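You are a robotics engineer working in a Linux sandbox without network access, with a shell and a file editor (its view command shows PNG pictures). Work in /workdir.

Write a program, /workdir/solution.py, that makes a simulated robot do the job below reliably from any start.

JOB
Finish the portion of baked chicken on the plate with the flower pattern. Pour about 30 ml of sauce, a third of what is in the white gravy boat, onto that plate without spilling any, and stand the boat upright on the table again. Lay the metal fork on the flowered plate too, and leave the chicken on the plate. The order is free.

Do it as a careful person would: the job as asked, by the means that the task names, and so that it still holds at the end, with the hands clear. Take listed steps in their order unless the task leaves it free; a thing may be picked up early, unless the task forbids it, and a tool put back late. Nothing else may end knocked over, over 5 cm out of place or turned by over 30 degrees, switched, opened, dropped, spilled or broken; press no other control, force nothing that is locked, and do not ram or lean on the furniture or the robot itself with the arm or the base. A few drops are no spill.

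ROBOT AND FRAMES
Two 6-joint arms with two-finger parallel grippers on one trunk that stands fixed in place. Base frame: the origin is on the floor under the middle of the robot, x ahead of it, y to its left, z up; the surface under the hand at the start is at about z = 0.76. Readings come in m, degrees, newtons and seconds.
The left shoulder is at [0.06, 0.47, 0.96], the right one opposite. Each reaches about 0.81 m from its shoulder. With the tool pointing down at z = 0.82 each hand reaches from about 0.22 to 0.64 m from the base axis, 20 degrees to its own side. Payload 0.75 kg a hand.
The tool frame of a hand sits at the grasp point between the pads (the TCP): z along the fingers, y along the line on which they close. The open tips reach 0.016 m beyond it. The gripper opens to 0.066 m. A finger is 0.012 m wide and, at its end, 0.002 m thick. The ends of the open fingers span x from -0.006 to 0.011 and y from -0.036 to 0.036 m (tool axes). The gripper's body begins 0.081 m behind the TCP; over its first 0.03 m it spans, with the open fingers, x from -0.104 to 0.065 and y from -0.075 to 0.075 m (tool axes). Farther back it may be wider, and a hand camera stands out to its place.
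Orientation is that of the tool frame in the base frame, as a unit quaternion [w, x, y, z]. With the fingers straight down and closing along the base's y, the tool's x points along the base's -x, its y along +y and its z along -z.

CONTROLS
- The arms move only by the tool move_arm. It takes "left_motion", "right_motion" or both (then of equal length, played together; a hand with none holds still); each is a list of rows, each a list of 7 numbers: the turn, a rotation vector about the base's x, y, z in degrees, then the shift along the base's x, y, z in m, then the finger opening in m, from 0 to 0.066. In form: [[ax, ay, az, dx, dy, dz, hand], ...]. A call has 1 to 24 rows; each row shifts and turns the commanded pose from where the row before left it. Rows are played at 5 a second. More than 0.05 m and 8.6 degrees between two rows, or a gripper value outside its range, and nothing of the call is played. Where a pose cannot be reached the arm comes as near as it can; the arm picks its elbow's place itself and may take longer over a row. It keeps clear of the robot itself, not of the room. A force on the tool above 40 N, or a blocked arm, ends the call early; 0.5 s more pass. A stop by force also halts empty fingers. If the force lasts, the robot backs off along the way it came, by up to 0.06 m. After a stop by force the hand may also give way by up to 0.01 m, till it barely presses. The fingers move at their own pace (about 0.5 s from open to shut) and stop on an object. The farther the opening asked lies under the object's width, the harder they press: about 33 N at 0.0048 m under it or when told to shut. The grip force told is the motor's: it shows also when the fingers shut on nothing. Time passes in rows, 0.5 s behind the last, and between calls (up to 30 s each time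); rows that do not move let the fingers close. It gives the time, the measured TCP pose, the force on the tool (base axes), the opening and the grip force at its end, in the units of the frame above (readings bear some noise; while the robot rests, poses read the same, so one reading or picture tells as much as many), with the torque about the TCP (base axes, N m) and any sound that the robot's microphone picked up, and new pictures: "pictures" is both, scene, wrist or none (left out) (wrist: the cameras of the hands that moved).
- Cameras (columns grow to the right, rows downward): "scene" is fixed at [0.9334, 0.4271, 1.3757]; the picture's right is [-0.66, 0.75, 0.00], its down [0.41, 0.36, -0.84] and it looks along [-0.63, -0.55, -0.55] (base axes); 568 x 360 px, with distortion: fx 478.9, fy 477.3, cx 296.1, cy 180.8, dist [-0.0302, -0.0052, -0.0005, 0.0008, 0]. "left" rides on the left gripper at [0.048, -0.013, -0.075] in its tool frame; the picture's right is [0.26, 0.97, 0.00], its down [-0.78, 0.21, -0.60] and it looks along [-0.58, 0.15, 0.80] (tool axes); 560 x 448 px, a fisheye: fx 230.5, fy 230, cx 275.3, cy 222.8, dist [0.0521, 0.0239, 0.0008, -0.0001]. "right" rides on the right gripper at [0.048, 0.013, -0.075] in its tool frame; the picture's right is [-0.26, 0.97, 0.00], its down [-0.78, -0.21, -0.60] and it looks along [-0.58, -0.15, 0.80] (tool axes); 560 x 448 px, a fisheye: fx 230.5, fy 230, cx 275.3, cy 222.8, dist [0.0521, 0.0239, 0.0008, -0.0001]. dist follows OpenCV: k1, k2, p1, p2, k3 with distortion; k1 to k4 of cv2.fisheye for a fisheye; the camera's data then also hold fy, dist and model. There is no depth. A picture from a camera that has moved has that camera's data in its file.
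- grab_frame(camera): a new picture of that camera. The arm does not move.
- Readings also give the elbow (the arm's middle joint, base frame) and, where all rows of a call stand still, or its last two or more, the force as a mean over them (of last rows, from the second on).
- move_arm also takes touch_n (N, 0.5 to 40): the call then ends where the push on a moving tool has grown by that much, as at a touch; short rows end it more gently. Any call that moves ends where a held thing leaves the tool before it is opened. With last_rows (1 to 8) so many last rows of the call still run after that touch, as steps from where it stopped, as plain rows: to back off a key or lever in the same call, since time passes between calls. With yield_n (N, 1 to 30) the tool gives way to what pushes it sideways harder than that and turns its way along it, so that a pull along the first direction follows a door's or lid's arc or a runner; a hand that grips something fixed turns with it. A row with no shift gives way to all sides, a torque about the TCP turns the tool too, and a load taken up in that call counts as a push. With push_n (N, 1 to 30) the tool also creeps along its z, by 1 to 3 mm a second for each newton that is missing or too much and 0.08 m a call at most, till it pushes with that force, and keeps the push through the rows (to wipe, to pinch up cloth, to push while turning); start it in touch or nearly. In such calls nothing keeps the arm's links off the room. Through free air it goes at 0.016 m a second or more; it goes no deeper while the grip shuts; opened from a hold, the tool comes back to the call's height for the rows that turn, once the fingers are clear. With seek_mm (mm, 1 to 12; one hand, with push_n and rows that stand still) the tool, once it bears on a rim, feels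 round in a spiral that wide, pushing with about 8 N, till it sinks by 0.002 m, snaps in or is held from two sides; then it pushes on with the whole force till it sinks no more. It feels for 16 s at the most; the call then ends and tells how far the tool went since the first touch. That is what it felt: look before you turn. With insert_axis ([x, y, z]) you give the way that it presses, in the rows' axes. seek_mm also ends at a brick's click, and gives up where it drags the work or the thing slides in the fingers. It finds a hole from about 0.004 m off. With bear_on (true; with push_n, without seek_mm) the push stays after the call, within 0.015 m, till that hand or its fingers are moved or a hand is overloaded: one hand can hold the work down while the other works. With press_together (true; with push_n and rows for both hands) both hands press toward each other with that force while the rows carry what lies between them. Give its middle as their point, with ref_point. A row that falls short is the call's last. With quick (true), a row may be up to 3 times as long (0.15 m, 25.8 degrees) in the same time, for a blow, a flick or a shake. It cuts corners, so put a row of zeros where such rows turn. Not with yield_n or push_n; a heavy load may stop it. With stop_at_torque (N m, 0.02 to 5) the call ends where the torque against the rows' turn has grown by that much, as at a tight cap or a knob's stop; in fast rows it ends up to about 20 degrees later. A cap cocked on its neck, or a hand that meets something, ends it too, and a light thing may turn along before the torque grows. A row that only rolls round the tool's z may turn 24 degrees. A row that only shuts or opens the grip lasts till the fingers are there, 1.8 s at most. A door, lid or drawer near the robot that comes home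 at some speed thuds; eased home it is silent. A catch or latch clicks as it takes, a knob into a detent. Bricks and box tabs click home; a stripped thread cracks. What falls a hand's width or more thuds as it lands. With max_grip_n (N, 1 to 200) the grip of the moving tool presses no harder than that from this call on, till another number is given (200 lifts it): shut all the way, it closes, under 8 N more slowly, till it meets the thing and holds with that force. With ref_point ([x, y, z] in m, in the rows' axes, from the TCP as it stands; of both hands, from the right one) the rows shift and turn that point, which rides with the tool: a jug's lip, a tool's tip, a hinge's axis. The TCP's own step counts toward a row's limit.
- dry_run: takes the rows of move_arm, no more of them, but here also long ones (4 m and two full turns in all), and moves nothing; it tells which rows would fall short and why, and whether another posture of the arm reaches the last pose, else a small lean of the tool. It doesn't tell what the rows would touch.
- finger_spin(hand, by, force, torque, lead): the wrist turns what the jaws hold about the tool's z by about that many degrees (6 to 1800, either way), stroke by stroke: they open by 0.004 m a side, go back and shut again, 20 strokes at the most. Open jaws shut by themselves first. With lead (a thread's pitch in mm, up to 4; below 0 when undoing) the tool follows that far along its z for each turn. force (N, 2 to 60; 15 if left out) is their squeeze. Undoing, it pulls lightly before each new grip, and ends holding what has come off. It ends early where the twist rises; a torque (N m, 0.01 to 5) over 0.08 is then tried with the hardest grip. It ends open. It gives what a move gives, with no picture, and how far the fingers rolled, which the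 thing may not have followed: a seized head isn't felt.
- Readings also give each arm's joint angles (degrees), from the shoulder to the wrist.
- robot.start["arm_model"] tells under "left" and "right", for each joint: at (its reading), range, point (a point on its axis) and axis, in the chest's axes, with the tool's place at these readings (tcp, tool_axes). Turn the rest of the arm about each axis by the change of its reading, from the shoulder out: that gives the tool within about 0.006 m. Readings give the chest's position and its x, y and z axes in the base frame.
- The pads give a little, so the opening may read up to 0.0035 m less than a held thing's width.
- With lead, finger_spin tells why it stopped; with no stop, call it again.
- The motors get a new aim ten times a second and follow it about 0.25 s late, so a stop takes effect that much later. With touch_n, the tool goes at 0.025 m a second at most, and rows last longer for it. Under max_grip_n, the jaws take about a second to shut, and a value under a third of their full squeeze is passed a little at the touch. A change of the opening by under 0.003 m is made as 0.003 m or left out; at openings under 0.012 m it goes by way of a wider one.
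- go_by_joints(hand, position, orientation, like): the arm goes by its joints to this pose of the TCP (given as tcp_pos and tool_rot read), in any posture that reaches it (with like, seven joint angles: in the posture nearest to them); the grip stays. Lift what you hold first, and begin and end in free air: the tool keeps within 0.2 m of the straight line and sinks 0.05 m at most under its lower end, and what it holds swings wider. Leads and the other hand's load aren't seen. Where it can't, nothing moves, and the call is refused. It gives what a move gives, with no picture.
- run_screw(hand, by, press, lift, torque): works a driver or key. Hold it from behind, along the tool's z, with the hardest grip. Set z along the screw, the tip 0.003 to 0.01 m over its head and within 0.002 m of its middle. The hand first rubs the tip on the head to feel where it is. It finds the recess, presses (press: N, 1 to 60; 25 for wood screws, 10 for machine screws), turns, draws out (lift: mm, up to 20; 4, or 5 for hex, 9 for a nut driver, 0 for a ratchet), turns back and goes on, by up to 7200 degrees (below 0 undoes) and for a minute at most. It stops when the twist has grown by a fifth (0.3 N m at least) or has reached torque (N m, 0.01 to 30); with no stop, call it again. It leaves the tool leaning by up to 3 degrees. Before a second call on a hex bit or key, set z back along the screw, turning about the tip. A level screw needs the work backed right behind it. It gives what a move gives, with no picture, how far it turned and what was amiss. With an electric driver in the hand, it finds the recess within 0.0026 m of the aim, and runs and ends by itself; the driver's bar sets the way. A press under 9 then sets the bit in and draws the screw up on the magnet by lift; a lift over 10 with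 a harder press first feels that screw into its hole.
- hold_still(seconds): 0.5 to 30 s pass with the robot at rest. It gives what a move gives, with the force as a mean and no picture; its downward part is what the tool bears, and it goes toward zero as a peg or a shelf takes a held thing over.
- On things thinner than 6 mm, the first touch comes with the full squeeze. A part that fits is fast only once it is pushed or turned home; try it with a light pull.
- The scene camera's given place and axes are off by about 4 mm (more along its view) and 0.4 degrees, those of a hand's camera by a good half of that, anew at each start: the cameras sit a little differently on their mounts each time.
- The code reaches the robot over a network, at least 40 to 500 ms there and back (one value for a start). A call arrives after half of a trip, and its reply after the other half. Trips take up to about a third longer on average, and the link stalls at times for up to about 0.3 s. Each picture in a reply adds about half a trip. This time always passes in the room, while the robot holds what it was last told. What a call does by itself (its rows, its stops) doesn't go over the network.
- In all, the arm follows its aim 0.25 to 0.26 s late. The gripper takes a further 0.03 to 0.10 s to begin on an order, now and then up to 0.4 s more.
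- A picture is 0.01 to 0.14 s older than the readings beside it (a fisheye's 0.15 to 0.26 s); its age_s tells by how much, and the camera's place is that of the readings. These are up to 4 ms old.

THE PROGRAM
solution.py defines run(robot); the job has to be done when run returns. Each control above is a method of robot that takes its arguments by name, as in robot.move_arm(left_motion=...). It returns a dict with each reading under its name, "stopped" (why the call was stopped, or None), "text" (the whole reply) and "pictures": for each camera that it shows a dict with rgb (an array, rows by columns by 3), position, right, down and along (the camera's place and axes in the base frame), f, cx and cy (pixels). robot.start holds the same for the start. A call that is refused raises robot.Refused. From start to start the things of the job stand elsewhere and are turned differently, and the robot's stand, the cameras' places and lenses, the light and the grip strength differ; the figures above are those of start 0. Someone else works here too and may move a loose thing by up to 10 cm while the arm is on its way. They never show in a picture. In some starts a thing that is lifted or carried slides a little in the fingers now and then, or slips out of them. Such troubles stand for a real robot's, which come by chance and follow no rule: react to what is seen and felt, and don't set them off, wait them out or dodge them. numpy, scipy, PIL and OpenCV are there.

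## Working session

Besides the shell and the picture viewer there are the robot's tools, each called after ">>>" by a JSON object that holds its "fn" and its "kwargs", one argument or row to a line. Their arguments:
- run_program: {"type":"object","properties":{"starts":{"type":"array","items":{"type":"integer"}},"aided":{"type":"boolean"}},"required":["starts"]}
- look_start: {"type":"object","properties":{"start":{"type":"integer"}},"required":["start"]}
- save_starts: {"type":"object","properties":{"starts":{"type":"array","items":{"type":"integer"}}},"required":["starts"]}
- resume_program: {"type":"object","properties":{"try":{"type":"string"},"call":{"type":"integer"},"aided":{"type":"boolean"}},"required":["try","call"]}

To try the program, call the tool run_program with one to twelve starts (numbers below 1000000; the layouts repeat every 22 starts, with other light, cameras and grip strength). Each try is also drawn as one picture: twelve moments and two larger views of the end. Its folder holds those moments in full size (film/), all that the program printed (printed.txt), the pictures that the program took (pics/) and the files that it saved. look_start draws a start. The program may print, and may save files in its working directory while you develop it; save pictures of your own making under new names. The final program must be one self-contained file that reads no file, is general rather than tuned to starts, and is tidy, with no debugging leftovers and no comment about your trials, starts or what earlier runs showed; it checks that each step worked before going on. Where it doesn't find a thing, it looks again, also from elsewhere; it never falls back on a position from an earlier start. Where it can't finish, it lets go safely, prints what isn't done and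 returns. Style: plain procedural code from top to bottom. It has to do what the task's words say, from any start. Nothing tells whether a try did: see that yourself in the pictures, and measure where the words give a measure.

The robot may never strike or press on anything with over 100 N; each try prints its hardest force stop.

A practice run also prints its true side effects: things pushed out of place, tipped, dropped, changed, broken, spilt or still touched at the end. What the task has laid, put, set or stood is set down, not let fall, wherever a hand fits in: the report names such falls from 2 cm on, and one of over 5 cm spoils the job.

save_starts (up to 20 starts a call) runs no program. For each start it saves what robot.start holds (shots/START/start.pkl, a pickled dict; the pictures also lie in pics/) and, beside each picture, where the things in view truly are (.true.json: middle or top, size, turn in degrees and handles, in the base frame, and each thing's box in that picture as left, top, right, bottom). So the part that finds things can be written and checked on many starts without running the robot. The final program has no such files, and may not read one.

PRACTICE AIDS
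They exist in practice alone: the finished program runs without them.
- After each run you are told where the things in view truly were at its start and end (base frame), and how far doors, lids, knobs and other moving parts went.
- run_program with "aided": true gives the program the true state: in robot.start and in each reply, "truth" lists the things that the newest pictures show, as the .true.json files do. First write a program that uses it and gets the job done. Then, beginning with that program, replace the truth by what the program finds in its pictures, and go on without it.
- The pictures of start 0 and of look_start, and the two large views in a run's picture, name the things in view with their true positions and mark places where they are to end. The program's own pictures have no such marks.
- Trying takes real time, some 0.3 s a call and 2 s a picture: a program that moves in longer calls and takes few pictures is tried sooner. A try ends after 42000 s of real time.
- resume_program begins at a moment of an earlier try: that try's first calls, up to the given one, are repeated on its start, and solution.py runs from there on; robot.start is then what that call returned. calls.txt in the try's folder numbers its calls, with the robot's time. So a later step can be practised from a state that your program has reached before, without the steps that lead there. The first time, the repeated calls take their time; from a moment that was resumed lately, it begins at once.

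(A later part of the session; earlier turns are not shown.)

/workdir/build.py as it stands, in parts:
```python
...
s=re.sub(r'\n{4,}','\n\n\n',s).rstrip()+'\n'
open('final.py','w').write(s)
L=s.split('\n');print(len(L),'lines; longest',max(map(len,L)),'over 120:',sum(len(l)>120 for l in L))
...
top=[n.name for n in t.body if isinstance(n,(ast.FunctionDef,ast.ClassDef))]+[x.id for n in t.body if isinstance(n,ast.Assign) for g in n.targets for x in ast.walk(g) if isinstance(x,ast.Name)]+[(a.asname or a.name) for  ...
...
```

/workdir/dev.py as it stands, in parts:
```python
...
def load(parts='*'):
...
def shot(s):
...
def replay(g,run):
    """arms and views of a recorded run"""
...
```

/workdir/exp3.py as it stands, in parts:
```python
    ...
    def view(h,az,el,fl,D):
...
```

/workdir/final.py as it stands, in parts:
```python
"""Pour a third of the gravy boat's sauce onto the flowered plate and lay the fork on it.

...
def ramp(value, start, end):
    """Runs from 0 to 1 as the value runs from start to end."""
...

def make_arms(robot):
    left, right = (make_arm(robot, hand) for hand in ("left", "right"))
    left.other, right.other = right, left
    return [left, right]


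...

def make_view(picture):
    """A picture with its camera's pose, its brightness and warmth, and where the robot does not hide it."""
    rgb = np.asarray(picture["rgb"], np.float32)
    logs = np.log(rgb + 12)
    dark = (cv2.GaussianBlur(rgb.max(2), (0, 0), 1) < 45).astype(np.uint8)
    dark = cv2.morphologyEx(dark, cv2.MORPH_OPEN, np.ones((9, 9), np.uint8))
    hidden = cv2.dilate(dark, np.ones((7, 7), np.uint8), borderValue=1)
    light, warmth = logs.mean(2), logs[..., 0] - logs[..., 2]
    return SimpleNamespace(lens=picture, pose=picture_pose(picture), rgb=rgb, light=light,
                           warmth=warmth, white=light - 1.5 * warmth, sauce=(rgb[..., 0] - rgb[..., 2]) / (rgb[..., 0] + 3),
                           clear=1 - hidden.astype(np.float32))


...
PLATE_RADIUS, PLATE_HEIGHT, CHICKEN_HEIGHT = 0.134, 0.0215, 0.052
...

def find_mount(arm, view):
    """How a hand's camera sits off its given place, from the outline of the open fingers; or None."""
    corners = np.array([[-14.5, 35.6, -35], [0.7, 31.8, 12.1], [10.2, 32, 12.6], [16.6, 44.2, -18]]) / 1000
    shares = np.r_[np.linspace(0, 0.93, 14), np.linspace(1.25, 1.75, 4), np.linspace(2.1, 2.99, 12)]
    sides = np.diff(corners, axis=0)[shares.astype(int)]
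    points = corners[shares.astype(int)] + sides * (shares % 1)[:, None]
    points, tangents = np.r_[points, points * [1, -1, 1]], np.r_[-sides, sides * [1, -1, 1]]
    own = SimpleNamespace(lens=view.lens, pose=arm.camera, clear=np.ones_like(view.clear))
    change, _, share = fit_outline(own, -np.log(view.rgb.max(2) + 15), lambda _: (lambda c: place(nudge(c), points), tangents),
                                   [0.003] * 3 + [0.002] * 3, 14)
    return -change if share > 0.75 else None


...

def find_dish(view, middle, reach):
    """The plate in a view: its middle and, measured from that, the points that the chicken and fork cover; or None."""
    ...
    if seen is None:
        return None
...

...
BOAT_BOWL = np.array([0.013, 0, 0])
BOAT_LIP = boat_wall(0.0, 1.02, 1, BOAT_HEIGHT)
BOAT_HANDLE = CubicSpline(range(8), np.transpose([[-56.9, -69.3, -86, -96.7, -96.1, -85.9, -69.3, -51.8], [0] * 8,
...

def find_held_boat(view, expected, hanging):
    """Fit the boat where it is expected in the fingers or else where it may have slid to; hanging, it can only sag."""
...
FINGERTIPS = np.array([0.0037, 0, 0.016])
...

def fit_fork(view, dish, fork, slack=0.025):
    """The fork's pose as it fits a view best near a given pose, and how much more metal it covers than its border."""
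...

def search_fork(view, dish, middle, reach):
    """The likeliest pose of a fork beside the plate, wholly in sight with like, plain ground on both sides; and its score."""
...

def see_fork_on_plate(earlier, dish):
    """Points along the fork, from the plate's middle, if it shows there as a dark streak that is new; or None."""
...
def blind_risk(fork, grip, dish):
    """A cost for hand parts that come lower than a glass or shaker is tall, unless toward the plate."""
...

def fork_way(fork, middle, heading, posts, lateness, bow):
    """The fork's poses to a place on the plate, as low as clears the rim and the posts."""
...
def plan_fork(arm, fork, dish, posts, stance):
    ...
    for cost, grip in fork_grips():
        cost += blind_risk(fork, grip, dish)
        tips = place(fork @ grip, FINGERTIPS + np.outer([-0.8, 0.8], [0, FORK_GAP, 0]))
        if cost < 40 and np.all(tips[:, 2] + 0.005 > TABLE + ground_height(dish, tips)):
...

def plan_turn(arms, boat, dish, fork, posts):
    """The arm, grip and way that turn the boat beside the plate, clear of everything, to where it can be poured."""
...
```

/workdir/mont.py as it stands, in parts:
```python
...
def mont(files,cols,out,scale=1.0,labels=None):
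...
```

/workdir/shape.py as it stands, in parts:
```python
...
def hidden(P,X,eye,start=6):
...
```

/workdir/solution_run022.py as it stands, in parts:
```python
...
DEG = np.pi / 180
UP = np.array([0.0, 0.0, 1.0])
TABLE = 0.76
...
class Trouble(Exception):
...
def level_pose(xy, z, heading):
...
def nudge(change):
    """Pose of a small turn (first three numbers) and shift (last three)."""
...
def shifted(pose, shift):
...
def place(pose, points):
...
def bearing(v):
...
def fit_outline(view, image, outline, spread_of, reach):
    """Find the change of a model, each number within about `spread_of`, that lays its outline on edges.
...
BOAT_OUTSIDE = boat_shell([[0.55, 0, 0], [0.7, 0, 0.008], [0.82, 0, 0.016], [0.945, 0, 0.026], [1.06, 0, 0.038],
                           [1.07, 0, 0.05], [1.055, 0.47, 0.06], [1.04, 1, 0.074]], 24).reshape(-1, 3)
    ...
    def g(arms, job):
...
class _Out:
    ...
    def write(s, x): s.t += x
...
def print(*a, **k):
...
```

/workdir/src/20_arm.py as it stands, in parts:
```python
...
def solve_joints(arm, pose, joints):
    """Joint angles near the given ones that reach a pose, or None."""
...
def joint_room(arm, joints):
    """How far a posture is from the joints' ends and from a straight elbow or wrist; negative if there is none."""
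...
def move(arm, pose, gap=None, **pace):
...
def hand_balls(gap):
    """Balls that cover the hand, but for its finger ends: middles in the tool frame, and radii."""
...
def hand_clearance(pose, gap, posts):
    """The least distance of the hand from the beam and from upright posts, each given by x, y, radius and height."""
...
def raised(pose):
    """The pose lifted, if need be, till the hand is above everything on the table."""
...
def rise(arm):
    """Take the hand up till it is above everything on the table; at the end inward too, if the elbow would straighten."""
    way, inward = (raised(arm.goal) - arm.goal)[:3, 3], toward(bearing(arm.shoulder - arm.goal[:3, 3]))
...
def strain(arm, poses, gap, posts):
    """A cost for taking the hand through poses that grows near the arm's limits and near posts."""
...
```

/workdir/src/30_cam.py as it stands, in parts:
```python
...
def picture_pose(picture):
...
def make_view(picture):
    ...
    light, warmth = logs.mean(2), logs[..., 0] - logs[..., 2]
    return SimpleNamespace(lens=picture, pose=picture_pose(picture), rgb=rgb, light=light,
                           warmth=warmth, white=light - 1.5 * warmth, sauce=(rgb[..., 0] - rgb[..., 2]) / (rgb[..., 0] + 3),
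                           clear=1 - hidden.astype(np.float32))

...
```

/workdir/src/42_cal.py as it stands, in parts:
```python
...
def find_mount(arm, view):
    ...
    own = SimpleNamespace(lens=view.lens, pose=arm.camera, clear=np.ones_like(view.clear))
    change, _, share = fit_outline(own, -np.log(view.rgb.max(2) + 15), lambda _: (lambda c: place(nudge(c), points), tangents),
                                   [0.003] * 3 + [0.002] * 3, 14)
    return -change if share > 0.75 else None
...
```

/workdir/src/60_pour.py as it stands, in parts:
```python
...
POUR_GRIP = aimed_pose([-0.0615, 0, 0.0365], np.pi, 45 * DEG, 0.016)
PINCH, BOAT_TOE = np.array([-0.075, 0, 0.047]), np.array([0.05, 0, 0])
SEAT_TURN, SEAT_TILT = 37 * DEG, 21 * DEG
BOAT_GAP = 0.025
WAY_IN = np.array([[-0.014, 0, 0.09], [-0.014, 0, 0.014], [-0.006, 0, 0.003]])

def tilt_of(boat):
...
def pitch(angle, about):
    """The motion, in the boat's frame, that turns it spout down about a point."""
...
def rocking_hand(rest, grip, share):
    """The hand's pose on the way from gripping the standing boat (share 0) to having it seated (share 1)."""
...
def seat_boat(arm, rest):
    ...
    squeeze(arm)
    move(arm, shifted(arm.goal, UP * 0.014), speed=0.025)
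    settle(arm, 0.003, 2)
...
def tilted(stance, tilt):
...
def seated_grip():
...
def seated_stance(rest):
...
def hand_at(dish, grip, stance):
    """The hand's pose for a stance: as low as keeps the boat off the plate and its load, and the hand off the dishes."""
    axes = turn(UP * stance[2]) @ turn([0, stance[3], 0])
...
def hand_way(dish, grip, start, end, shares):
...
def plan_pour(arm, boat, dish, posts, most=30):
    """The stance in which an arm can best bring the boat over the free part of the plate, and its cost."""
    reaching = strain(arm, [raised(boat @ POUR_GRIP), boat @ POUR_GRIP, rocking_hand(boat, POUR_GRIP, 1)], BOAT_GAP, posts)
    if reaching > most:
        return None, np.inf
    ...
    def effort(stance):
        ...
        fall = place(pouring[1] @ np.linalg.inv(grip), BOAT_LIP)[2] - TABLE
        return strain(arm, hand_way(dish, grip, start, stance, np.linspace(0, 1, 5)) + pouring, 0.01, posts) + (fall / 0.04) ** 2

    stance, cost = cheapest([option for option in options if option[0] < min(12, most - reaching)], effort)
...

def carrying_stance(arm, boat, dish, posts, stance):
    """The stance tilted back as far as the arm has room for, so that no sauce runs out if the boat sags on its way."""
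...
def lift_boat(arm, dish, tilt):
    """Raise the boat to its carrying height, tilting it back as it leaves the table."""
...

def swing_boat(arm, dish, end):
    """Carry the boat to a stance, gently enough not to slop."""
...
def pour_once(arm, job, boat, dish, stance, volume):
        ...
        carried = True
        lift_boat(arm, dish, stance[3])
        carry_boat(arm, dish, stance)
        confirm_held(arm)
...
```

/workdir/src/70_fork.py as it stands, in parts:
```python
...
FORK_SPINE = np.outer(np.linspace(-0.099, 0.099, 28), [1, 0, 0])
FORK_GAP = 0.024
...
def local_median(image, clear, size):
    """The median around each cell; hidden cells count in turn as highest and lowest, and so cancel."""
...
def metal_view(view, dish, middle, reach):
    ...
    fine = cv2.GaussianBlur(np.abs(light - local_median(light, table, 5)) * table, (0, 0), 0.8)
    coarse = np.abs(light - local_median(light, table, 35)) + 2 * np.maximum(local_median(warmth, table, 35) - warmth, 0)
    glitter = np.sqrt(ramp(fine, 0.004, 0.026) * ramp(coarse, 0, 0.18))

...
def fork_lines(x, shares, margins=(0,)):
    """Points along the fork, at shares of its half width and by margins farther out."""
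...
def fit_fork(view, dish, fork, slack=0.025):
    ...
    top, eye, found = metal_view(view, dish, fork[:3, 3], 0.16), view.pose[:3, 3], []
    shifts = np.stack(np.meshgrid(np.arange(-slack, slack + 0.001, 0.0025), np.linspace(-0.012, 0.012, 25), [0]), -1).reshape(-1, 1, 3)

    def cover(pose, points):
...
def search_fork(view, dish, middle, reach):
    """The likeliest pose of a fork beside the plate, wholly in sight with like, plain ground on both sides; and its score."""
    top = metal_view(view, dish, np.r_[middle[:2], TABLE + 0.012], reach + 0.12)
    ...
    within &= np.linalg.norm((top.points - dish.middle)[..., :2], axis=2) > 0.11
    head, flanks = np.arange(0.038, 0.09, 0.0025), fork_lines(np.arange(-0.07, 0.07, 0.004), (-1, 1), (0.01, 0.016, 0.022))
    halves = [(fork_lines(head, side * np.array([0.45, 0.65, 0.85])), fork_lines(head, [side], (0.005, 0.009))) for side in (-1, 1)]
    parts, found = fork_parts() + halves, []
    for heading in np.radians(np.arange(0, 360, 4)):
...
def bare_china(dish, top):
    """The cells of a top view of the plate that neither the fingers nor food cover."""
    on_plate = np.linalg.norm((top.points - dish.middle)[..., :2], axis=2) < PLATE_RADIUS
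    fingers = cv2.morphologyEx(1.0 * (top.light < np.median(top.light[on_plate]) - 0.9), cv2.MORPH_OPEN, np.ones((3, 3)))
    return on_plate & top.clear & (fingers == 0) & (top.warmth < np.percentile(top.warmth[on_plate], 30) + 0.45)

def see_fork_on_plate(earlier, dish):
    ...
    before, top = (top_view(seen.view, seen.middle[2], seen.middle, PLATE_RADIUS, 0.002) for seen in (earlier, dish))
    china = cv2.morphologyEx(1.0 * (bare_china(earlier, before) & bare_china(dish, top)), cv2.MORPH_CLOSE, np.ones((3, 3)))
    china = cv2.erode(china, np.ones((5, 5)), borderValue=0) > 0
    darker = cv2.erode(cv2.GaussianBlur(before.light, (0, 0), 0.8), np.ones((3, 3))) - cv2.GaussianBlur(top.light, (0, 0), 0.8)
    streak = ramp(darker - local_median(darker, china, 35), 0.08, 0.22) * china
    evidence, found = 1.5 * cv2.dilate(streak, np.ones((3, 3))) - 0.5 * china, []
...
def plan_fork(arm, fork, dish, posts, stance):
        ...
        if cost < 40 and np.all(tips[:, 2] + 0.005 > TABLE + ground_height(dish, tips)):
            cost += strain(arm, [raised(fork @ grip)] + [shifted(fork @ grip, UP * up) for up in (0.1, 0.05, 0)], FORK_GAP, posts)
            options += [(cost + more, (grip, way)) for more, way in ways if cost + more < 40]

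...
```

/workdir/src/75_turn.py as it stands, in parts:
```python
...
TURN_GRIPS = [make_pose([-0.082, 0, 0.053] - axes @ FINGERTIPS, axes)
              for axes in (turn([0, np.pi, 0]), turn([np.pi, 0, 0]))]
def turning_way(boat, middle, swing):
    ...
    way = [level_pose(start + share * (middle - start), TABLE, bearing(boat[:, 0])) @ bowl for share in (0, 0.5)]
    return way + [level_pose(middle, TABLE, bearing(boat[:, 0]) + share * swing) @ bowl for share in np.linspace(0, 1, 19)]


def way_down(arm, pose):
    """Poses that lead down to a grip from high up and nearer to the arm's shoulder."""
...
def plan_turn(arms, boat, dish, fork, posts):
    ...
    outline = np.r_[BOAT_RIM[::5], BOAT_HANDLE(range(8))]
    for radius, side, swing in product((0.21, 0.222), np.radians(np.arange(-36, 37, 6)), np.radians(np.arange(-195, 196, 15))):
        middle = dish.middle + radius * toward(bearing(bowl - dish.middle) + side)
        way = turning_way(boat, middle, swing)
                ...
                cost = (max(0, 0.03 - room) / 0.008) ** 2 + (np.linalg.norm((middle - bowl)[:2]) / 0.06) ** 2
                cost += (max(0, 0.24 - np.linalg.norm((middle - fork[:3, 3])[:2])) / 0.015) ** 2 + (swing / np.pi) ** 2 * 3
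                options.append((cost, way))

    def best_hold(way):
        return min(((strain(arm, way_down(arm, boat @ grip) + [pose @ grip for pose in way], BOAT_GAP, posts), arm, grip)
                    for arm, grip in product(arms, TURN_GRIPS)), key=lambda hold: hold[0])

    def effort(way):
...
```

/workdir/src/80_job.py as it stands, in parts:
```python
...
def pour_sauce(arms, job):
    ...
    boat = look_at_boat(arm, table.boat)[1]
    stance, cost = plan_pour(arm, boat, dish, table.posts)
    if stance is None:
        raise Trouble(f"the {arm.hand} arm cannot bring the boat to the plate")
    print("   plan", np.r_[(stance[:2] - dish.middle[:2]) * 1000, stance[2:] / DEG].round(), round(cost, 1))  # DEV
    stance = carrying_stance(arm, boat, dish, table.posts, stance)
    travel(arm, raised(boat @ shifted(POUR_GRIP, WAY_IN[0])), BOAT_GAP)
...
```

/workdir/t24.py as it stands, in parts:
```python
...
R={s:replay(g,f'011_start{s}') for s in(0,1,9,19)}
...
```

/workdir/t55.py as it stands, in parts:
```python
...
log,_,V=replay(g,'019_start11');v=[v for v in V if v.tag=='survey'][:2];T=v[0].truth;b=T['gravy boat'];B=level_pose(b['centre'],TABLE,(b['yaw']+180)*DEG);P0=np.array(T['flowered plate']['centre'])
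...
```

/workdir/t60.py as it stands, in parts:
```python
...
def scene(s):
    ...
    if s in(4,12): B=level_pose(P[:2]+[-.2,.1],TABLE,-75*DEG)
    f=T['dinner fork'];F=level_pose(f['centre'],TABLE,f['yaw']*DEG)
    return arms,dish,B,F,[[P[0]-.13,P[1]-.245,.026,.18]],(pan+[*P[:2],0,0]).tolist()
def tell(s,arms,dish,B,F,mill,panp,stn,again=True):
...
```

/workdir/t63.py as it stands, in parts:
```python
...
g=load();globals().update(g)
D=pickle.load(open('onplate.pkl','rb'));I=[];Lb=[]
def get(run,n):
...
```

```bash
cd /workdir; for r in 020_start12 021_start29; do grep "held t\|left \|VOL" runs/$r/out.txt | sed 's/stance \[ *[-0-9.]* *[-0-9.]* *[-0-9.]*/tilt/; s/  */ /g' | cut -c1-150 | tail -n +5 | head -32; echo; done
```

```text
 held t 285.0 0.88 slip [ 1.7 -0.2 -1.1] [-2.8 -1.8 0.3] tilt -0.332] low 0.0023 gap 0.0086 20.3 true 0
 held t 291.0 0.87 slip [ 2.2 10.3 -0.7] [-3.6 -0.8 0.4] tilt 5.326] low 0.0037 gap 0.009 4.8 true 6
 held t 293.2 0.84 slip [ 1.6 22.5 -0.8] [-3.4 -0.7 0.6] tilt 12.152] low 0.0043 gap 0.009 4.9 true 13
 held t 297.9 0.81 slip [ 0.8 37.8 0.2] [-2.8 -0.6 -0.8] tilt 21.508] low 0.0052 gap 0.0086 4.2 true 22
 held t 302.5 0.81 slip [ 1. 37.7 1.6] [-2.3 -0.6 -1. ] tilt 22.208] low 0.0143 gap 0.0083 19.9 true 23
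 held t 305.7 0.75 slip [ 1.9 51. 1.9] [-5.1 -0.7 0.3] tilt 34.82 ] low 0.0144 gap 0.0101 20.0 true 35
 held t 311.7 0.91 slip [ 1.9 51.4 1.7] [-6.2 -1.4 0.3] tilt 21.368] low 0.0684 gap 0.0101 20.3 true 22
 held t 314.1 0.91 slip [ 1.8 51.3 1.7] [-6. -1.2 0.4] tilt 21.164] low 0.0704 gap 0.0101 20.4 true 22
 held t 316.6 0.89 slip [ 1.9 51.4 1.7] [-5.8 -1.4 0.4] tilt 21.092] low 0.0695 gap 0.0101 19.4 true 22
 held t 321.8 0.67 slip [ 1.8 48.2 2.5] [-5.5 0.2 -0.2] tilt 30.236] low 0.0291 gap 0.0097 20.0 true 31
 left 90.0 tilt 30.2 flow 0.0
 held t 325.3 0.67 slip [ 1.5 46.1 2.5] [-6.8 -0.3 -0.4] tilt 33.06 ] low 0.0292 gap 0.0097 20.0 true 34
 left 90.0 tilt 33.1 flow 0.0
 held t 328.9 0.72 slip [ 1.4 45.2 2.2] [-8.6 -1.1 -0.5] tilt 35.761] low 0.0287 gap 0.0097 20.0 true 36
 left 89.9 tilt 35.8 flow 0.02
 held t 330.9 0.73 slip [ 1.3 43.9 2.1] [-9.7 -1. -0.3] tilt 37.541] low 0.0287 gap 0.0097 20.2 true 38
 left 89.2 tilt 37.5 flow 0.34
 held t 333.0 0.77 slip [ 1.1 43.1 1.4] [-11. -1.9 -0.1] tilt 39.957] low 0.028 gap 0.0097 20.4 true 40
 left 85.6 tilt 40.8 flow 1.47
 held t 334.6 0.78 slip [ 1.2 43.1 1.4] [-11. -2. -0.1] tilt 40.767] low 0.0281 gap 0.0097 20.0 true 41
 left 82.7 tilt 41.6 flow 1.6
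 held t 336.2 0.74 slip [ 1.3 43.6 2. ] [-9.9 -0.7 -0.3] tilt 41.802] low 0.0286 gap 0.0097 20.0 true 42
 left 80.0 tilt 42.1 flow 1.55
 held t 338.1 0.76 slip [ 1.1 44. 1.3] [-10.3 -2. -0.2] tilt 42.796] low 0.0286 gap 0.0097 20.0 true 43
 left 76.8 tilt 42.8 flow 1.48
 held t 340.0 0.75 slip [ 1.4 44.2 2.2] [-9.7 -0.7 -0.2] tilt 43.669] low 0.029 gap 0.0097 19.4 true 44
 left 73.7 tilt 43.4 flow 1.42
 held t 341.9 0.74 slip [ 1.5 44.5 2.4] [-9.8 -0.6 -0.2] tilt 44.945] low 0.0284 gap 0.0097 20.2 true 45
 left 70.5 tilt 44.4 flow 1.49
 held t 343.7 0.68 slip [ 1.5 45.1 2.5] [-10.9 -0.2 0.3] tilt 46.046] low 0.0275 gap 0.0097 19.8 true 47
 left 66.8 tilt 46.0 flow 1.77
 held t 358.6 0.73 slip [ 1.7 51.5 2.1] [-14.9 -0.2 1.3] tilt 27.372] low 0.041 gap 0.0097 20.2 true 28

 held t 241.3 0.87 slip [ 0.6 10.9 -1.1] [-3.3 -1.1 -2.1] tilt 5.887] low 0.0024 gap 0.0083 10.9 true 6
 held t 243.7 0.86 slip [-0.1 23.1 -0.1] [-3.6 0.4 -1.1] tilt 12.519] low 0.003 gap 0.0083 11.6 true 13
 held t 246.1 0.86 slip [-0.2 35.2 -0.1] [-2.8 0.5 0.2] tilt 19.277] low 0.0035 gap 0.0083 11.8 true 19
 held t 252.2 0.9 slip [-0.1 35.2 -0.9] [-2.5 -0.7 0. ] tilt 19.076] low 0.0187 gap 0.0082 32.9 true 19
 held t 256.0 0.89 slip [-0.1 35.3 -1.1] [-1.8 -1. -0.3] tilt 21.059] low 0.0344 gap 0.0082 33.1 true 21
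 held t 258.8 0.9 slip [-0. 35.3 -0.3] [-2.2 0.1 -0.1] tilt 20.851] low 0.0386 gap 0.0082 33.0 true 21
 held t 262.9 0.77 slip [-0.1 35.3 -0.3] [-2.5 -0. -0. ] tilt 20.872] low 0.0355 gap 0.0082 32.8 true 21
 held t 267.0 0.63 slip [-0.4 44.9 -2.3] [-6.6 0.3 -1.6] tilt 30.174] low 0.0239 gap 0.0087 33.0 true 30
 held t 273.2 0.54 slip [-0.7 45. -1.7] [-6.7 0.9 -1.6] tilt 31.022] low 0.0238 gap 0.0087 33.5 true 31
 held t 282.5 0.35 slip [-1.3 28. -2. ] [-10. 0.4 -7.5] tilt 4.047] low 0.0996 gap 0.0087 33.3 true 22
 held t 286.9 0.57 slip [-1.1 45.9 -2.4] [-7.2 0.6 -1.4] tilt 22.263] low 0.0517 gap 0.0087 33.1 true 23
 held t 289.9 0.7 slip [-1. 46.1 -2.2] [-7. 0.4 -1.4] tilt 22.165] low 0.0548 gap 0.0087 32.9 true 22
 held t 292.9 0.89 slip [-0.9 46.2 -1.9] [-6.4 0.9 -1.4] tilt 22.369] low 0.0555 gap 0.0087 33.0 true 23
 held t 305.5 0.8 slip [-0.9 0.9 -0.8] [-5.1 -0.2 -0.1] tilt 0.696] low -0.0007 gap 0.0083 7.3 true 0
 VOL 88.0 -0.9
```

```bash
cd /workdir; python3 - <<'E'
def sub(f,a,b):
    s=open(f).read(); assert s.count(a)==1,(f,a,s.count(a)); open(f,'w').write(s.replace(a,b))
P='src/60_pour.py'
s=open(P).read();a=s.index("def carrying_stance");b=s.index("def swing_boat")
s=s[:a]+'''def levelled(boat, tilt):
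    """The pose of the boat that was just lifted, tilted back while the table would still catch it if it sagged."""
    return shifted(boat @ pitch(tilt - tilt_of(boat), PINCH), UP * 0.011)


def carrying_stance(arm, boat, dish, posts, stance):
    """The stance tilted back as far as the arm has room for, so that no sauce runs out if the boat sags on its way."""
    grip, start = seated_grip(), seated_stance(boat)
    lifted = shifted(boat @ pitch(SEAT_TILT, BOAT_TOE), UP * FIRST_LIFT)
    for tilt in np.radians([12, 14, 16, 18]):
        way = hand_way(dish, grip, tilted(start, tilt), tilted(stance, tilt), np.linspace(0, 1, 5))
        if strain(arm, [levelled(lifted, tilt) @ grip] + way, 0.01, posts) < 3:
            return tilted(stance, tilt)
    return stance


'''+s[b:]
open(P,'w').write(s)
sub(P,"        lift_boat(arm, dish, stance[3])\n","        move(arm, levelled(arm.goal @ arm.load, stance[3]) @ np.linalg.inv(arm.load), speed=0.04, spin=10 * DEG)\n")
sub(P,"BOAT_GAP = 0.025\n","BOAT_GAP, FIRST_LIFT = 0.025, 0.014\n")
sub(P,"UP * 0.014), speed=0.025)","UP * FIRST_LIFT), speed=0.025)")
sub('src/80_job.py',"    stance, cost = plan_pour(arm, boat, dish, table.posts)\n","    stance = plan_pour(arm, boat, dish, table.posts)[0]\n")
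sub('src/80_job.py',".round(), round(cost, 1))  # DEV\n    stance = carry",".round())  # DEV\n    stance = carry")
# long lines
sub('src/20_arm.py',"Take the hand up till it is above everything on the table; at the end inward too, if the elbow would straighten.","Take the hand up above everything on the table; at the end inward too, if the elbow would straighten.")
sub('src/30_cam.py','''    return SimpleNamespace(lens=picture, pose=picture_pose(picture), rgb=rgb, light=light,
                           warmth=warmth, white=light - 1.5 * warmth, sauce=(rgb[..., 0] - rgb[..., 2]) / (rgb[..., 0] + 3),
                           clear=1 - hidden.astype(np.float32))''','''    return SimpleNamespace(lens=picture, pose=picture_pose(picture), rgb=rgb, light=light, warmth=warmth,
                           white=light - 1.5 * warmth, sauce=(rgb[..., 0] - rgb[..., 2]) / (rgb[..., 0] + 3),
                           clear=1 - hidden.astype(np.float32))''')
sub('src/42_cal.py','''    change, _, share = fit_outline(own, -np.log(view.rgb.max(2) + 15), lambda _: (lambda c: place(nudge(c), points), tangents),
''','''    darkness = -np.log(view.rgb.max(2) + 15)
    change, _, share = fit_outline(own, darkness, lambda _: (lambda c: place(nudge(c), points), tangents),
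''')
sub(P,"The hand's pose for a stance: as low as keeps the boat off the plate and its load, and the hand off the dishes.","The hand's pose for a stance: as low as keeps the boat off the plate and its load, the hand off the dishes.")
sub(P,"    reaching = strain(arm, [raised(boat @ POUR_GRIP), boat @ POUR_GRIP, rocking_hand(boat, POUR_GRIP, 1)], BOAT_GAP, posts)\n","    gripping = [raised(boat @ POUR_GRIP), boat @ POUR_GRIP, rocking_hand(boat, POUR_GRIP, 1)]\n    reaching = strain(arm, gripping, BOAT_GAP, posts)\n")
sub(P,"        return strain(arm, hand_way(dish, grip, start, stance, np.linspace(0, 1, 5)) + pouring, 0.01, posts) + (fall / 0.04) ** 2\n","        carrying = hand_way(dish, grip, start, stance, np.linspace(0, 1, 5))\n        return strain(arm, carrying + pouring, 0.01, posts) + (fall / 0.04) ** 2\n")
F='src/70_fork.py'
sub(F,"    coarse = np.abs(light - local_median(light, table, 35)) + 2 * np.maximum(local_median(warmth, table, 35) - warmth, 0)\n","    greyer = np.maximum(local_median(warmth, table, 35) - warmth, 0)\n    coarse = np.abs(light - local_median(light, table, 35)) + 2 * greyer\n")
sub(F,"    shifts = np.stack(np.meshgrid(np.arange(-slack, slack + 0.001, 0.0025), np.linspace(-0.012, 0.012, 25), [0]), -1).reshape(-1, 1, 3)\n","    along, across = np.arange(-slack, slack + 0.001, 0.0025), np.linspace(-0.012, 0.012, 25)\n    shifts = np.stack(np.meshgrid(along, across, [0]), -1).reshape(-1, 1, 3)\n")
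sub(F,"The likeliest pose of a fork beside the plate, wholly in sight with like, plain ground on both sides; and its score.","The likeliest pose of a fork beside the plate, with like and plain ground on both sides; and its score.")
sub(F,"    head, flanks = np.arange(0.038, 0.09, 0.0025), fork_lines(np.arange(-0.07, 0.07, 0.004), (-1, 1), (0.01, 0.016, 0.022))\n","    head = np.arange(0.038, 0.09, 0.0025)\n    flanks = fork_lines(np.arange(-0.07, 0.07, 0.004), (-1, 1), (0.01, 0.016, 0.022))\n")
sub(F,"fork_lines(head, [side], (0.005, 0.009))) for side in (-1, 1)]","fork_lines(head, [side], (0.005, 0.009)))\n              for side in (-1, 1)]")
sub(F,"    fingers = cv2.morphologyEx(1.0 * (top.light < np.median(top.light[on_plate]) - 0.9), cv2.MORPH_OPEN, np.ones((3, 3)))\n","    black = top.light < np.median(top.light[on_plate]) - 0.9\n    fingers = cv2.morphologyEx(1.0 * black, cv2.MORPH_OPEN, np.ones((3, 3)))\n")
sub(F,"    china = cv2.morphologyEx(1.0 * (bare_china(earlier, before) & bare_china(dish, top)), cv2.MORPH_CLOSE, np.ones((3, 3)))\n","    china = bare_china(earlier, before) & bare_china(dish, top)\n    china = cv2.morphologyEx(1.0 * china, cv2.MORPH_CLOSE, np.ones((3, 3)))\n")
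sub(F,"    darker = cv2.erode(cv2.GaussianBlur(before.light, (0, 0), 0.8), np.ones((3, 3))) - cv2.GaussianBlur(top.light, (0, 0), 0.8)\n","    light_before, light = (cv2.GaussianBlur(seen.light, (0, 0), 0.8) for seen in (before, top))\n    darker = cv2.erode(light_before, np.ones((3, 3))) - light\n")
sub(F,"            cost += strain(arm, [raised(fork @ grip)] + [shifted(fork @ grip, UP * up) for up in (0.1, 0.05, 0)], FORK_GAP, posts)\n","            descent = [raised(fork @ grip)] + [shifted(fork @ grip, UP * up) for up in (0.1, 0.05, 0)]\n            cost += strain(arm, descent, FORK_GAP, posts)\n")
T='src/75_turn.py'
sub(T,"    return way + [level_pose(middle, TABLE, bearing(boat[:, 0]) + share * swing) @ bowl for share in np.linspace(0, 1, 19)]\n","    headings = bearing(boat[:, 0]) + np.linspace(0, swing, 19)\n    return way + [level_pose(middle, TABLE, heading) @ bowl for heading in headings]\n")
sub(T,"    for radius, side, swing in product((0.21, 0.222), np.radians(np.arange(-36, 37, 6)), np.radians(np.arange(-195, 196, 15))):\n","    sides, swings = np.radians(np.arange(-36, 37, 6)), np.radians(np.arange(-195, 196, 15))\n    for radius, side, swing in product((0.21, 0.222), sides, swings):\n")
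sub(T,"** 2 + (swing / np.pi) ** 2 * 3\n                options.append((cost, way))","** 2\n                options.append((cost + 3 * (swing / np.pi) ** 2, way))")
sub(T,'''        return min(((strain(arm, way_down(arm, boat @ grip) + [pose @ grip for pose in way], BOAT_GAP, posts), arm, grip)
                    for arm, grip in product(arms, TURN_GRIPS)), key=lambda hold: hold[0])
''','''        holds = [(strain(arm, way_down(arm, boat @ grip) + [pose @ grip for pose in way], BOAT_GAP, posts), arm, grip)
                 for arm, grip in product(arms, TURN_GRIPS)]
        return min(holds, key=lambda hold: hold[0])
''')
E
cat > t66.py <<'E'
exec(open('t60.py').read().split("if __name__")[0])
for s in map(int,sys.argv[1:]):
    arms,dish,B,F,mill,panp=scene(s);a=arms[0];posts=mill+panp
    dish.fork=KDTree(place(level_pose([-.057,-.062],0,-45*DEG),FORK_SPINE)[:,:2])
    stn,c=plan_pour(a,B,dish,posts);st=carrying_stance(a,B,dish,posts,stn);g_=seated_grip()
    p0=shifted(rocking_hand(B,POUR_GRIP,1),UP*.014);p1=levelled(p0@np.linalg.inv(g_),st[3])@g_
    W=[rocking_hand(B,POUR_GRIP,1),p0,p1]+hand_way(dish,g_,tilted(seated_stance(B),st[3]),st,np.linspace(0,1,3))
    m,r=hand_balls(.01);J=[solve_joints(a,p,a.home) for p in W]
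    print(s,round(c,1),round(st[3]/DEG),'room',[round(joint_room(a,j)/DEG) for j in J],'clear',[round(hand_clearance(p,.01,posts)*1000) for p in W],'table',[round(np.min(place(p,m)[:,2]-r-TABLE)*1000) for p in W],'low',[round((place(p@np.linalg.inv(g_),BOAT_OUTSIDE)[:,2].min()-TABLE)*1000) for p in W],flush=True)
E
(python3 t66.py 0 1 2 3 4 5 6 7 8 9 10 > a.txt &); python3 t66.py 11 12 13 14 15 16 17 18 19 20 21 > b.txt; sleep 2; grep -hv "^  " a.txt b.txt; python3 build.py
```

```text
81
0 6.3 12 room [43, 43, 47, 47, 46, 38] clear [29, 34, 29, 48, 37, 25] table [39, 53, 44, 78, 78, 78] low [0, 14, 42, 76, 76, 76]
1 6.1 12 room [44, 44, 44, 44, 42, 39] clear [29, 34, 29, 48, 45, 33] table [39, 53, 44, 78, 78, 78] low [0, 14, 42, 76, 76, 76]
2 6.1 12 room [44, 44, 44, 44, 42, 39] clear [29, 34, 29, 48, 45, 33] table [39, 53, 44, 78, 78, 78] low [0, 14, 42, 76, 76, 76]
3 5.5 12 room [42, 42, 42, 42, 39, 39] clear [29, 34, 29, 48, 46, 35] table [39, 53, 44, 78, 78, 78] low [0, 14, 42, 76, 76, 76]
4 5.7 12 room [35, 35, 33, 33, 37, 39] clear [51, 57, 54, 74, 54, 31] table [39, 53, 44, 78, 78, 78] low [0, 14, 42, 76, 76, 76]
5 5.7 12 room [44, 46, 44, 50, 48, 37] clear [29, 34, 29, 48, 46, 35] table [39, 53, 44, 78, 78, 78] low [0, 14, 42, 76, 76, 76]
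6 5.7 12 room [44, 46, 44, 50, 48, 37] clear [29, 34, 29, 48, 46, 35] table [39, 53, 44, 78, 78, 78] low [0, 14, 42, 76, 76, 76]
7 6.3 12 room [43, 43, 47, 47, 46, 38] clear [29, 34, 29, 48, 37, 25] table [39, 53, 44, 78, 78, 78] low [0, 14, 42, 76, 76, 76]
8 6.7 12 room [39, 38, 45, 46, 41, 33] clear [29, 34, 29, 48, 37, 25] table [39, 53, 44, 78, 78, 78] low [0, 14, 42, 76, 76, 76]
9 5.7 12 room [44, 46, 44, 50, 48, 37] clear [29, 34, 29, 48, 46, 35] table [39, 53, 44, 78, 78, 78] low [0, 14, 42, 76, 76, 76]
10 6.1 12 room [44, 44, 44, 44, 42, 39] clear [29, 34, 29, 48, 45, 33] table [39, 53, 44, 78, 78, 78] low [0, 14, 42, 76, 76, 76]
81
11 6.1 12 room [44, 44, 44, 44, 42, 39] clear [29, 34, 29, 48, 45, 33] table [39, 53, 44, 78, 78, 78] low [0, 14, 42, 76, 76, 76]
12 5.7 12 room [35, 35, 33, 33, 37, 39] clear [51, 57, 54, 74, 54, 31] table [39, 53, 44, 78, 78, 78] low [0, 14, 42, 76, 76, 76]
13 5.7 12 room [44, 46, 44, 50, 48, 37] clear [29, 34, 29, 48, 46, 35] table [39, 53, 44, 78, 78, 78] low [0, 14, 42, 76, 76, 76]
14 6.3 12 room [43, 43, 47, 47, 46, 38] clear [29, 34, 29, 48, 37, 25] table [39, 53, 44, 78, 78, 78] low [0, 14, 42, 76, 76, 76]
15 5.4 12 room [42, 42, 42, 42, 35, 31] clear [29, 34, 29, 48, 57, 52] table [39, 53, 44, 78, 78, 78] low [0, 14, 42, 76, 76, 76]
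16 5.5 12 room [42, 42, 42, 42, 39, 39] clear [29, 34, 29, 48, 46, 35] table [39, 53, 44, 78, 78, 78] low [0, 14, 42, 76, 76, 76]
17 6.1 12 room [44, 44, 44, 44, 42, 39] clear [29, 34, 29, 48, 45, 33] table [39, 53, 44, 78, 78, 78] low [0, 14, 42, 76, 76, 76]
18 5.7 12 room [44, 46, 44, 50, 48, 37] clear [29, 34, 29, 48, 46, 35] table [39, 53, 44, 78, 78, 78] low [0, 14, 42, 76, 76, 76]
19 6.3 12 room [43, 43, 47, 47, 46, 38] clear [29, 34, 29, 48, 37, 25] table [39, 53, 44, 78, 78, 78] low [0, 14, 42, 76, 76, 76]
20 6.3 12 room [43, 43, 47, 47, 46, 38] clear [29, 34, 29, 48, 37, 25] table [39, 53, 44, 78, 78, 78] low [0, 14, 42, 76, 76, 76]
21 6.1 12 room [44, 44, 44, 44, 42, 39] clear [29, 34, 29, 48, 45, 33] table [39, 53, 44, 78, 78, 78] low [0, 14, 42, 76, 76, 76]
1720 lines; longest 120 over 120: 0
unused [] twice set()
calibrate_arms undefined set() unused {'job'}
clear_hands undefined set() unused {'job'}
```

```bash
cd /workdir; python3 - <<'E'
from dev import *
log,ex=pickle.load(open('runs/022_start108/log.pkl','rb'))
I=[];L=[];t=0
for n,(name,kw,r) in enumerate(log):
    t=r.get('t',t)
    if name=='move_arm' and 100<t<270 and 'right_motion' in kw and (r['right_tcp_pos'][2]<.83 or r['stopped']): print(n,round(t,1),np.array(r['right_tcp_pos']),r['right_ft_force'],r['right_finger_gap'],r['stopped'] and 'STOP')
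    if name=='grab_frame' and kw['camera']=='right' and 100<t<270 and ex[n]['pose'][2,3]<.96:
        I.append(cv2.cvtColor(np.asarray(r['pictures']['right']['rgb'],np.uint8),cv2.COLOR_RGB2BGR));L.append('%d %.0f'%(n,t))
mont(I[:10],5,'v/a.png',.65,L)
E
grep -n "^   fork 0\|mill\|== lay" runs/022_start108/out.txt | head -50 | cut -c1-60 | paste - - -
```

```text
42 107.8 [ 0.4059 -0.1577  0.8039] [-1.0, -0.8, 5.9] 0.0242 None
44 109.5 [ 0.4056 -0.1584  0.7853] [2.5, 4.6, 4.2] 0.0242 None
45 111.1 [ 0.4052 -0.1586  0.7843] [-1.0, 0.4, 5.2] 0.0164 None
46 112.4 [ 0.405  -0.1584  0.7823] [-1.7, 0.0, 9.1] 0.016 None
47 113.4 [ 0.405  -0.1583  0.7821] [-7.9, -8.8, 11.0] 0.016 None
49 115.1 [ 0.4046 -0.1602  0.7776] [-5.5, -6.8, 7.9] 0.0 None
51 116.6 [ 0.4057 -0.1692  0.7832] [-14.8, -17.7, 21.2] 0.0203 None
52 118.4 [ 0.4042 -0.166   0.8089] [7.8, 10.2, -8.7] 0.0242 None
75 180.6 [ 0.4614 -0.1306  0.8086] [3.9, 4.3, 5.3] 0.0242 None
76 181.7 [ 0.4579 -0.1335  0.802 ] [5.7, 6.5, 3.5] 0.0242 None
77 182.8 [ 0.4592 -0.1347  0.802 ] [6.8, 6.7, 2.2] 0.0242 None
78 183.8 [ 0.4584 -0.1353  0.8022] [-5.2, -7.8, 1.3] 0.0242 None
80 185.6 [ 0.4589 -0.1325  0.7963] [-11.6, -12.2, 11.9] 0.0238 None
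81 186.6 [ 0.4619 -0.1286  0.7961] [-14.9, -13.6, 21.1] 0.023 None
82 187.6 [ 0.4634 -0.127   0.7955] [-15.2, -13.7, 28.6] 0.0226 None
83 188.9 [ 0.4639 -0.1253  0.7945] [-15.6, -16.0, 24.8] 0.0144 None
84 190.1 [ 0.4644 -0.1239  0.7945] [-16.2, -16.9, 30.2] 0.0144 None
85 191.3 [ 0.4649 -0.1232  0.7956] [-1.4, 0.2, 2.7] 0.0152 STOP
107 255.6 [ 0.4477 -0.1299  0.8048] [3.0, 4.3, 5.2] 0.0246 None
109 257.4 [ 0.4482 -0.128   0.7942] [-8.8, -7.5, 15.6] 0.0238 None
110 258.4 [ 0.4518 -0.1253  0.7938] [-17.0, -16.8, 21.8] 0.023 None
111 259.5 [ 0.4522 -0.125   0.7936] [-9.5, -9.0, 28.7] 0.023 None
112 260.7 [ 0.4524 -0.124   0.7928] [-13.6, -13.2, 25.3] 0.0172 None
113 262.0 [ 0.4528 -0.1231  0.7924] [-14.7, -15.6, 28.6] 0.0168 None
114 263.0 [ 0.453  -0.1227  0.7921] [-4.3, -1.3, 35.0] 0.0168 None
116 264.7 [ 0.4528 -0.1223  0.7903] [-1.3, 2.6, 32.1] 0.0 None
118 265.9 [ 0.4505 -0.1259  0.7825] [7.1, 10.5, -0.1] 0.0109 STOP
119 267.7 [ 0.4507 -0.1284  0.8255] [-0.8, -0.8, -8.4] 0.0238 None
3:   mill 0.85 [ 0.423 -0.245  0.76 ]	14:   == lay_fork 36.9 61.1	16:   mill 0.96 [ 0.399 -0.248  0.76 ]
19:   fork 0.27 [0.407 0.015] -112	20:   fork 0.3 [ 0.663 -0.197] -136	21:   fork 0.52 [ 0.425 -0.183] -4
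23:   fork 0.55 [ 0.415 -0.183] -4	26:   fork 0.56 [ 0.418 -0.184] -4	27:   mill 1.37 [ 0.402 -0.245  0.76 ]
35:   == lay_fork 36.9 118.4	39:   mill 1.0 [ 0.402 -0.245  0.76 ]	42:   fork 0.28 [ 0.488 -0.132] 172
43:   fork 0.31 [ 0.67  -0.192] -140	44:   fork 0.36 [ 0.48 -0.15] 0	46:   fork 0.48 [ 0.468 -0.15 ] -4
49:   fork 0.5 [ 0.461 -0.148] -4	50:   mill 1.11 [ 0.402 -0.245  0.76 ]	55:   == lay_fork 36.9 191.3
59:   mill 0.96 [ 0.402 -0.245  0.76 ]	62:   fork 0.24 [0.409 0.031] 68	63:   fork 0.29 [ 0.669 -0.191] -140
64:   fork 0.41 [ 0.481 -0.145] -4	66:   fork 0.44 [ 0.471 -0.147] -4	69:   fork 0.53 [ 0.474 -0.147] -4
70:   mill 1.08 [ 0.402 -0.245  0.76 ]	78:   == lay_fork 36.9 267.7	82:   mill 0.95 [ 0.402 -0.245  0.76 ]
85:   fork 0.24 [0.403 0.018] -112	86:   fork 0.26 [ 0.665 -0.194] -136	87:   fork 0.47 [ 0.493 -0.146] 4
89:   fork 0.47 [ 0.483 -0.144] -176	92:   fork 0.5 [ 0.479 -0.146] 180	93:   mill 1.36 [ 0.402 -0.245  0.76 ]
104:   mill 0.96 [ 0.402 -0.245  0.76 ]	170:   == lay_fork 520.3 381.6	
```

View /workdir/v/a.png

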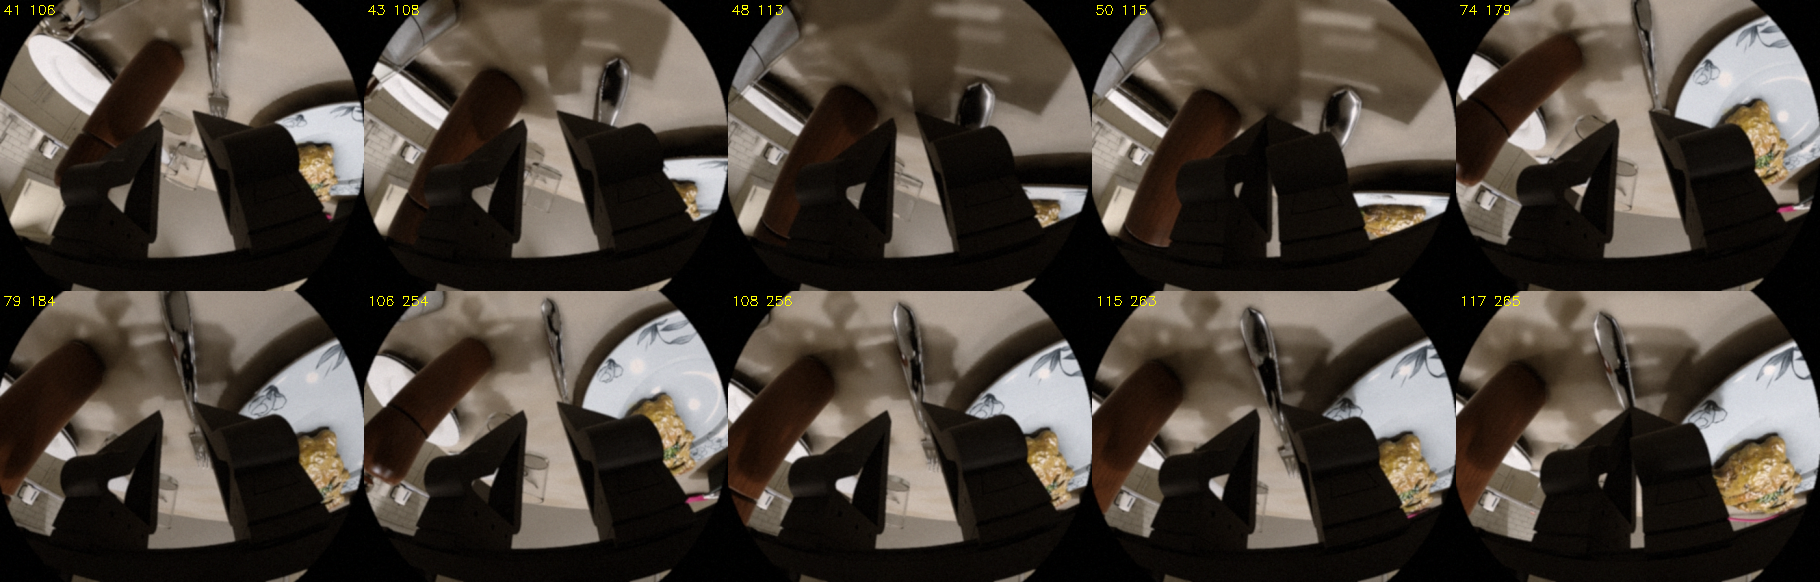

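```bash
cd /workdir; python3 - <<'E'
def sub(f,a,b):
    s=open(f).read(); assert s.count(a)==1,(f,a,s.count(a)); open(f,'w').write(s.replace(a,b))
F='src/70_fork.py'
sub(F,"        cost += blind_risk(fork, grip, dish)\n","        cost += blind_risk(fork, grip, dish) + rim_risk(fork @ grip, dish)\n")
sub(F,"def fork_way(fork,",'''def rim_risk(hand, dish):
    """A cost for open fingers whose outer sides, at the height of the plate's rim, come close to it from outside."""
    sides = place(hand, FINGERTIPS - UP * PLATE_HEIGHT + np.outer([-1, 1], [0, FORK_GAP / 2 + 0.009, 0]))
    room = np.linalg.norm((sides - dish.middle)[:, :2], axis=1).min() - PLATE_RADIUS
    return 10 * ramp(room, 0.008, -0.002)


def fork_way(fork,''')
E
python3 build.py; cat > t67.py <<'E'
exec(open('t60.py').read().split("if __name__")[0])
arms,dish,B,F,mill,panp=scene(20);stn=plan_pour(arms[0],B,dish,mill+panp)[0]
tell(20,arms,dish,B,F,mill,panp,stn,False)
for xy in ([.461,-.148],[.474,-.147]): tell(108,arms,dish,B,level_pose(xy,TABLE,-4*DEG),mill,panp,stn,False)
for s in (3,12,16):
    arms,dish,B,F,mill,panp=scene(s);stn=plan_pour(arms[0],B,dish,mill+panp)[0];tell(s,arms,dish,B,F,mill,panp,stn,False)
E
cat > t68.py <<'E'
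from dev import *
import io,contextlib
new={};exec(open('final.py').read(),new)
old={};exec(''.join(l for f in sorted(glob.glob('src_bak4/*.py')) for l in open(f) if not l.rstrip().endswith('# DEV')),old)
def check(g):
    out=[];log,arms,V=replay(g,'022_start107')
    out.append(g['find_mount'](arms['left'],[v for v in V if v.hand=='left'][2]))
    D=pickle.load(open('onplate.pkl','rb'));S=[]
    for n in (44,76):
        d=[d for d in D if d.run=='021_start25' and d.n==n][0];v=g['make_view'](d.lens);v.pose=d.pose;S.append(g['find_dish'](v,d.plate,.12))
    out.append(g['see_fork_on_plate'](*S)[::20]);f,sc=g['search_fork'](S[0].view,S[0],S[0].middle,.3);out+=[f,sc,g['fit_fork'](S[0].view,S[0],f)[0]]
    st,T=shot(4);A=g['make_arms'](SimpleNamespace(start=st));b=T['gravy boat'];f=T['dinner fork'];S[0].middle=np.array(T['flowered plate']['centre'])+[0,0,.01];P=S[0].middle
    r=g['plan_turn'](A,g['level_pose'](b['centre'],.76,np.radians(b['yaw']+180)),S[0],g['level_pose'](f['centre'],.76,np.radians(f['yaw'])),[[P[0]-.13,P[1]-.245,.026,.18]]);out+=[r[1],r[2][-1],r[2][7]]
    return out,V,arms
a,_,_=check(old);b,V,arms=check(new)
print('same as the version that ran:',[bool(np.allclose(x,y,atol=1e-6)) for x,y in zip(a,b)])
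# track the sagged boat through the recorded views
H=[v for v in V if v.hand=='left' and 406<v.reply['t']<466];load_=np.linalg.inv(new['seated_grip']());R=[]
for v in H:
    hand=v.e['tool'];exp=hand@load_;boat,share=new['find_held_boat'](v,exp,True)
    if share>.5 and np.linalg.norm(new['place'](boat,new['BOAT_LIP'])-new['place'](exp,new['BOAT_LIP']))>.003: load_=np.linalg.inv(hand)@boat
    R.append((round(v.reply['t']),round(np.degrees(np.arccos(-load_[2,2]))-np.degrees(np.arccos(-new['POUR_GRIP'][2,2]))),round(float(share),2)))
print(R)
E
(python3 t67.py > a.txt 2>&1 &); timeout 280 python3 t68.py; grep -v "^  " a.txt
```

```text
1727 lines; longest 120 over 120: 0
unused [] twice set()
calibrate_arms undefined set() unused {'job'}
clear_hands undefined set() unused {'job'}
same as the version that ran: [True, True, True, True, True, True, True, True]
[(407, 37, 0.98), (411, 37, 0.96), (413, 57, 0.68), (420, 59, 0.59), (423, 59, 0.61), (426, 59, 0.61), (431, 59, 0.52), (433, 59, 0.52), (436, 59, 0.44), (438, 59, 0.53), (439, 59, 0.48), (444, 59, 0.34), (456, 59, 0.58), (460, 59, 0.6), (463, 59, 0.64), (466, 59, 0.62)]
81
20 [-0.11 -0.18] r c13.4 x-15 [ 12. -29.] at-130/84 roll0 H38 mill18 oth56  2
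108 [-0.08 -0.15] r c7.3 x-30 [ 12. -16.] at-130/84 roll28 H38 mill27 oth72  1
108 [-0.07 -0.15] r c7.4 x-30 [ 12. -16.] at-130/84 roll28 H38 mill26 oth82  1
3 [-0.15 -0.19] r c13.0 x5 [-24.  27.] at-140/80 roll0 H38 mill16 oth27  3
12 [-0.14 -0.17] r c11.1 x-15 [-24.  22.] at-150/76 roll0 H38 mill18 oth37  3
```

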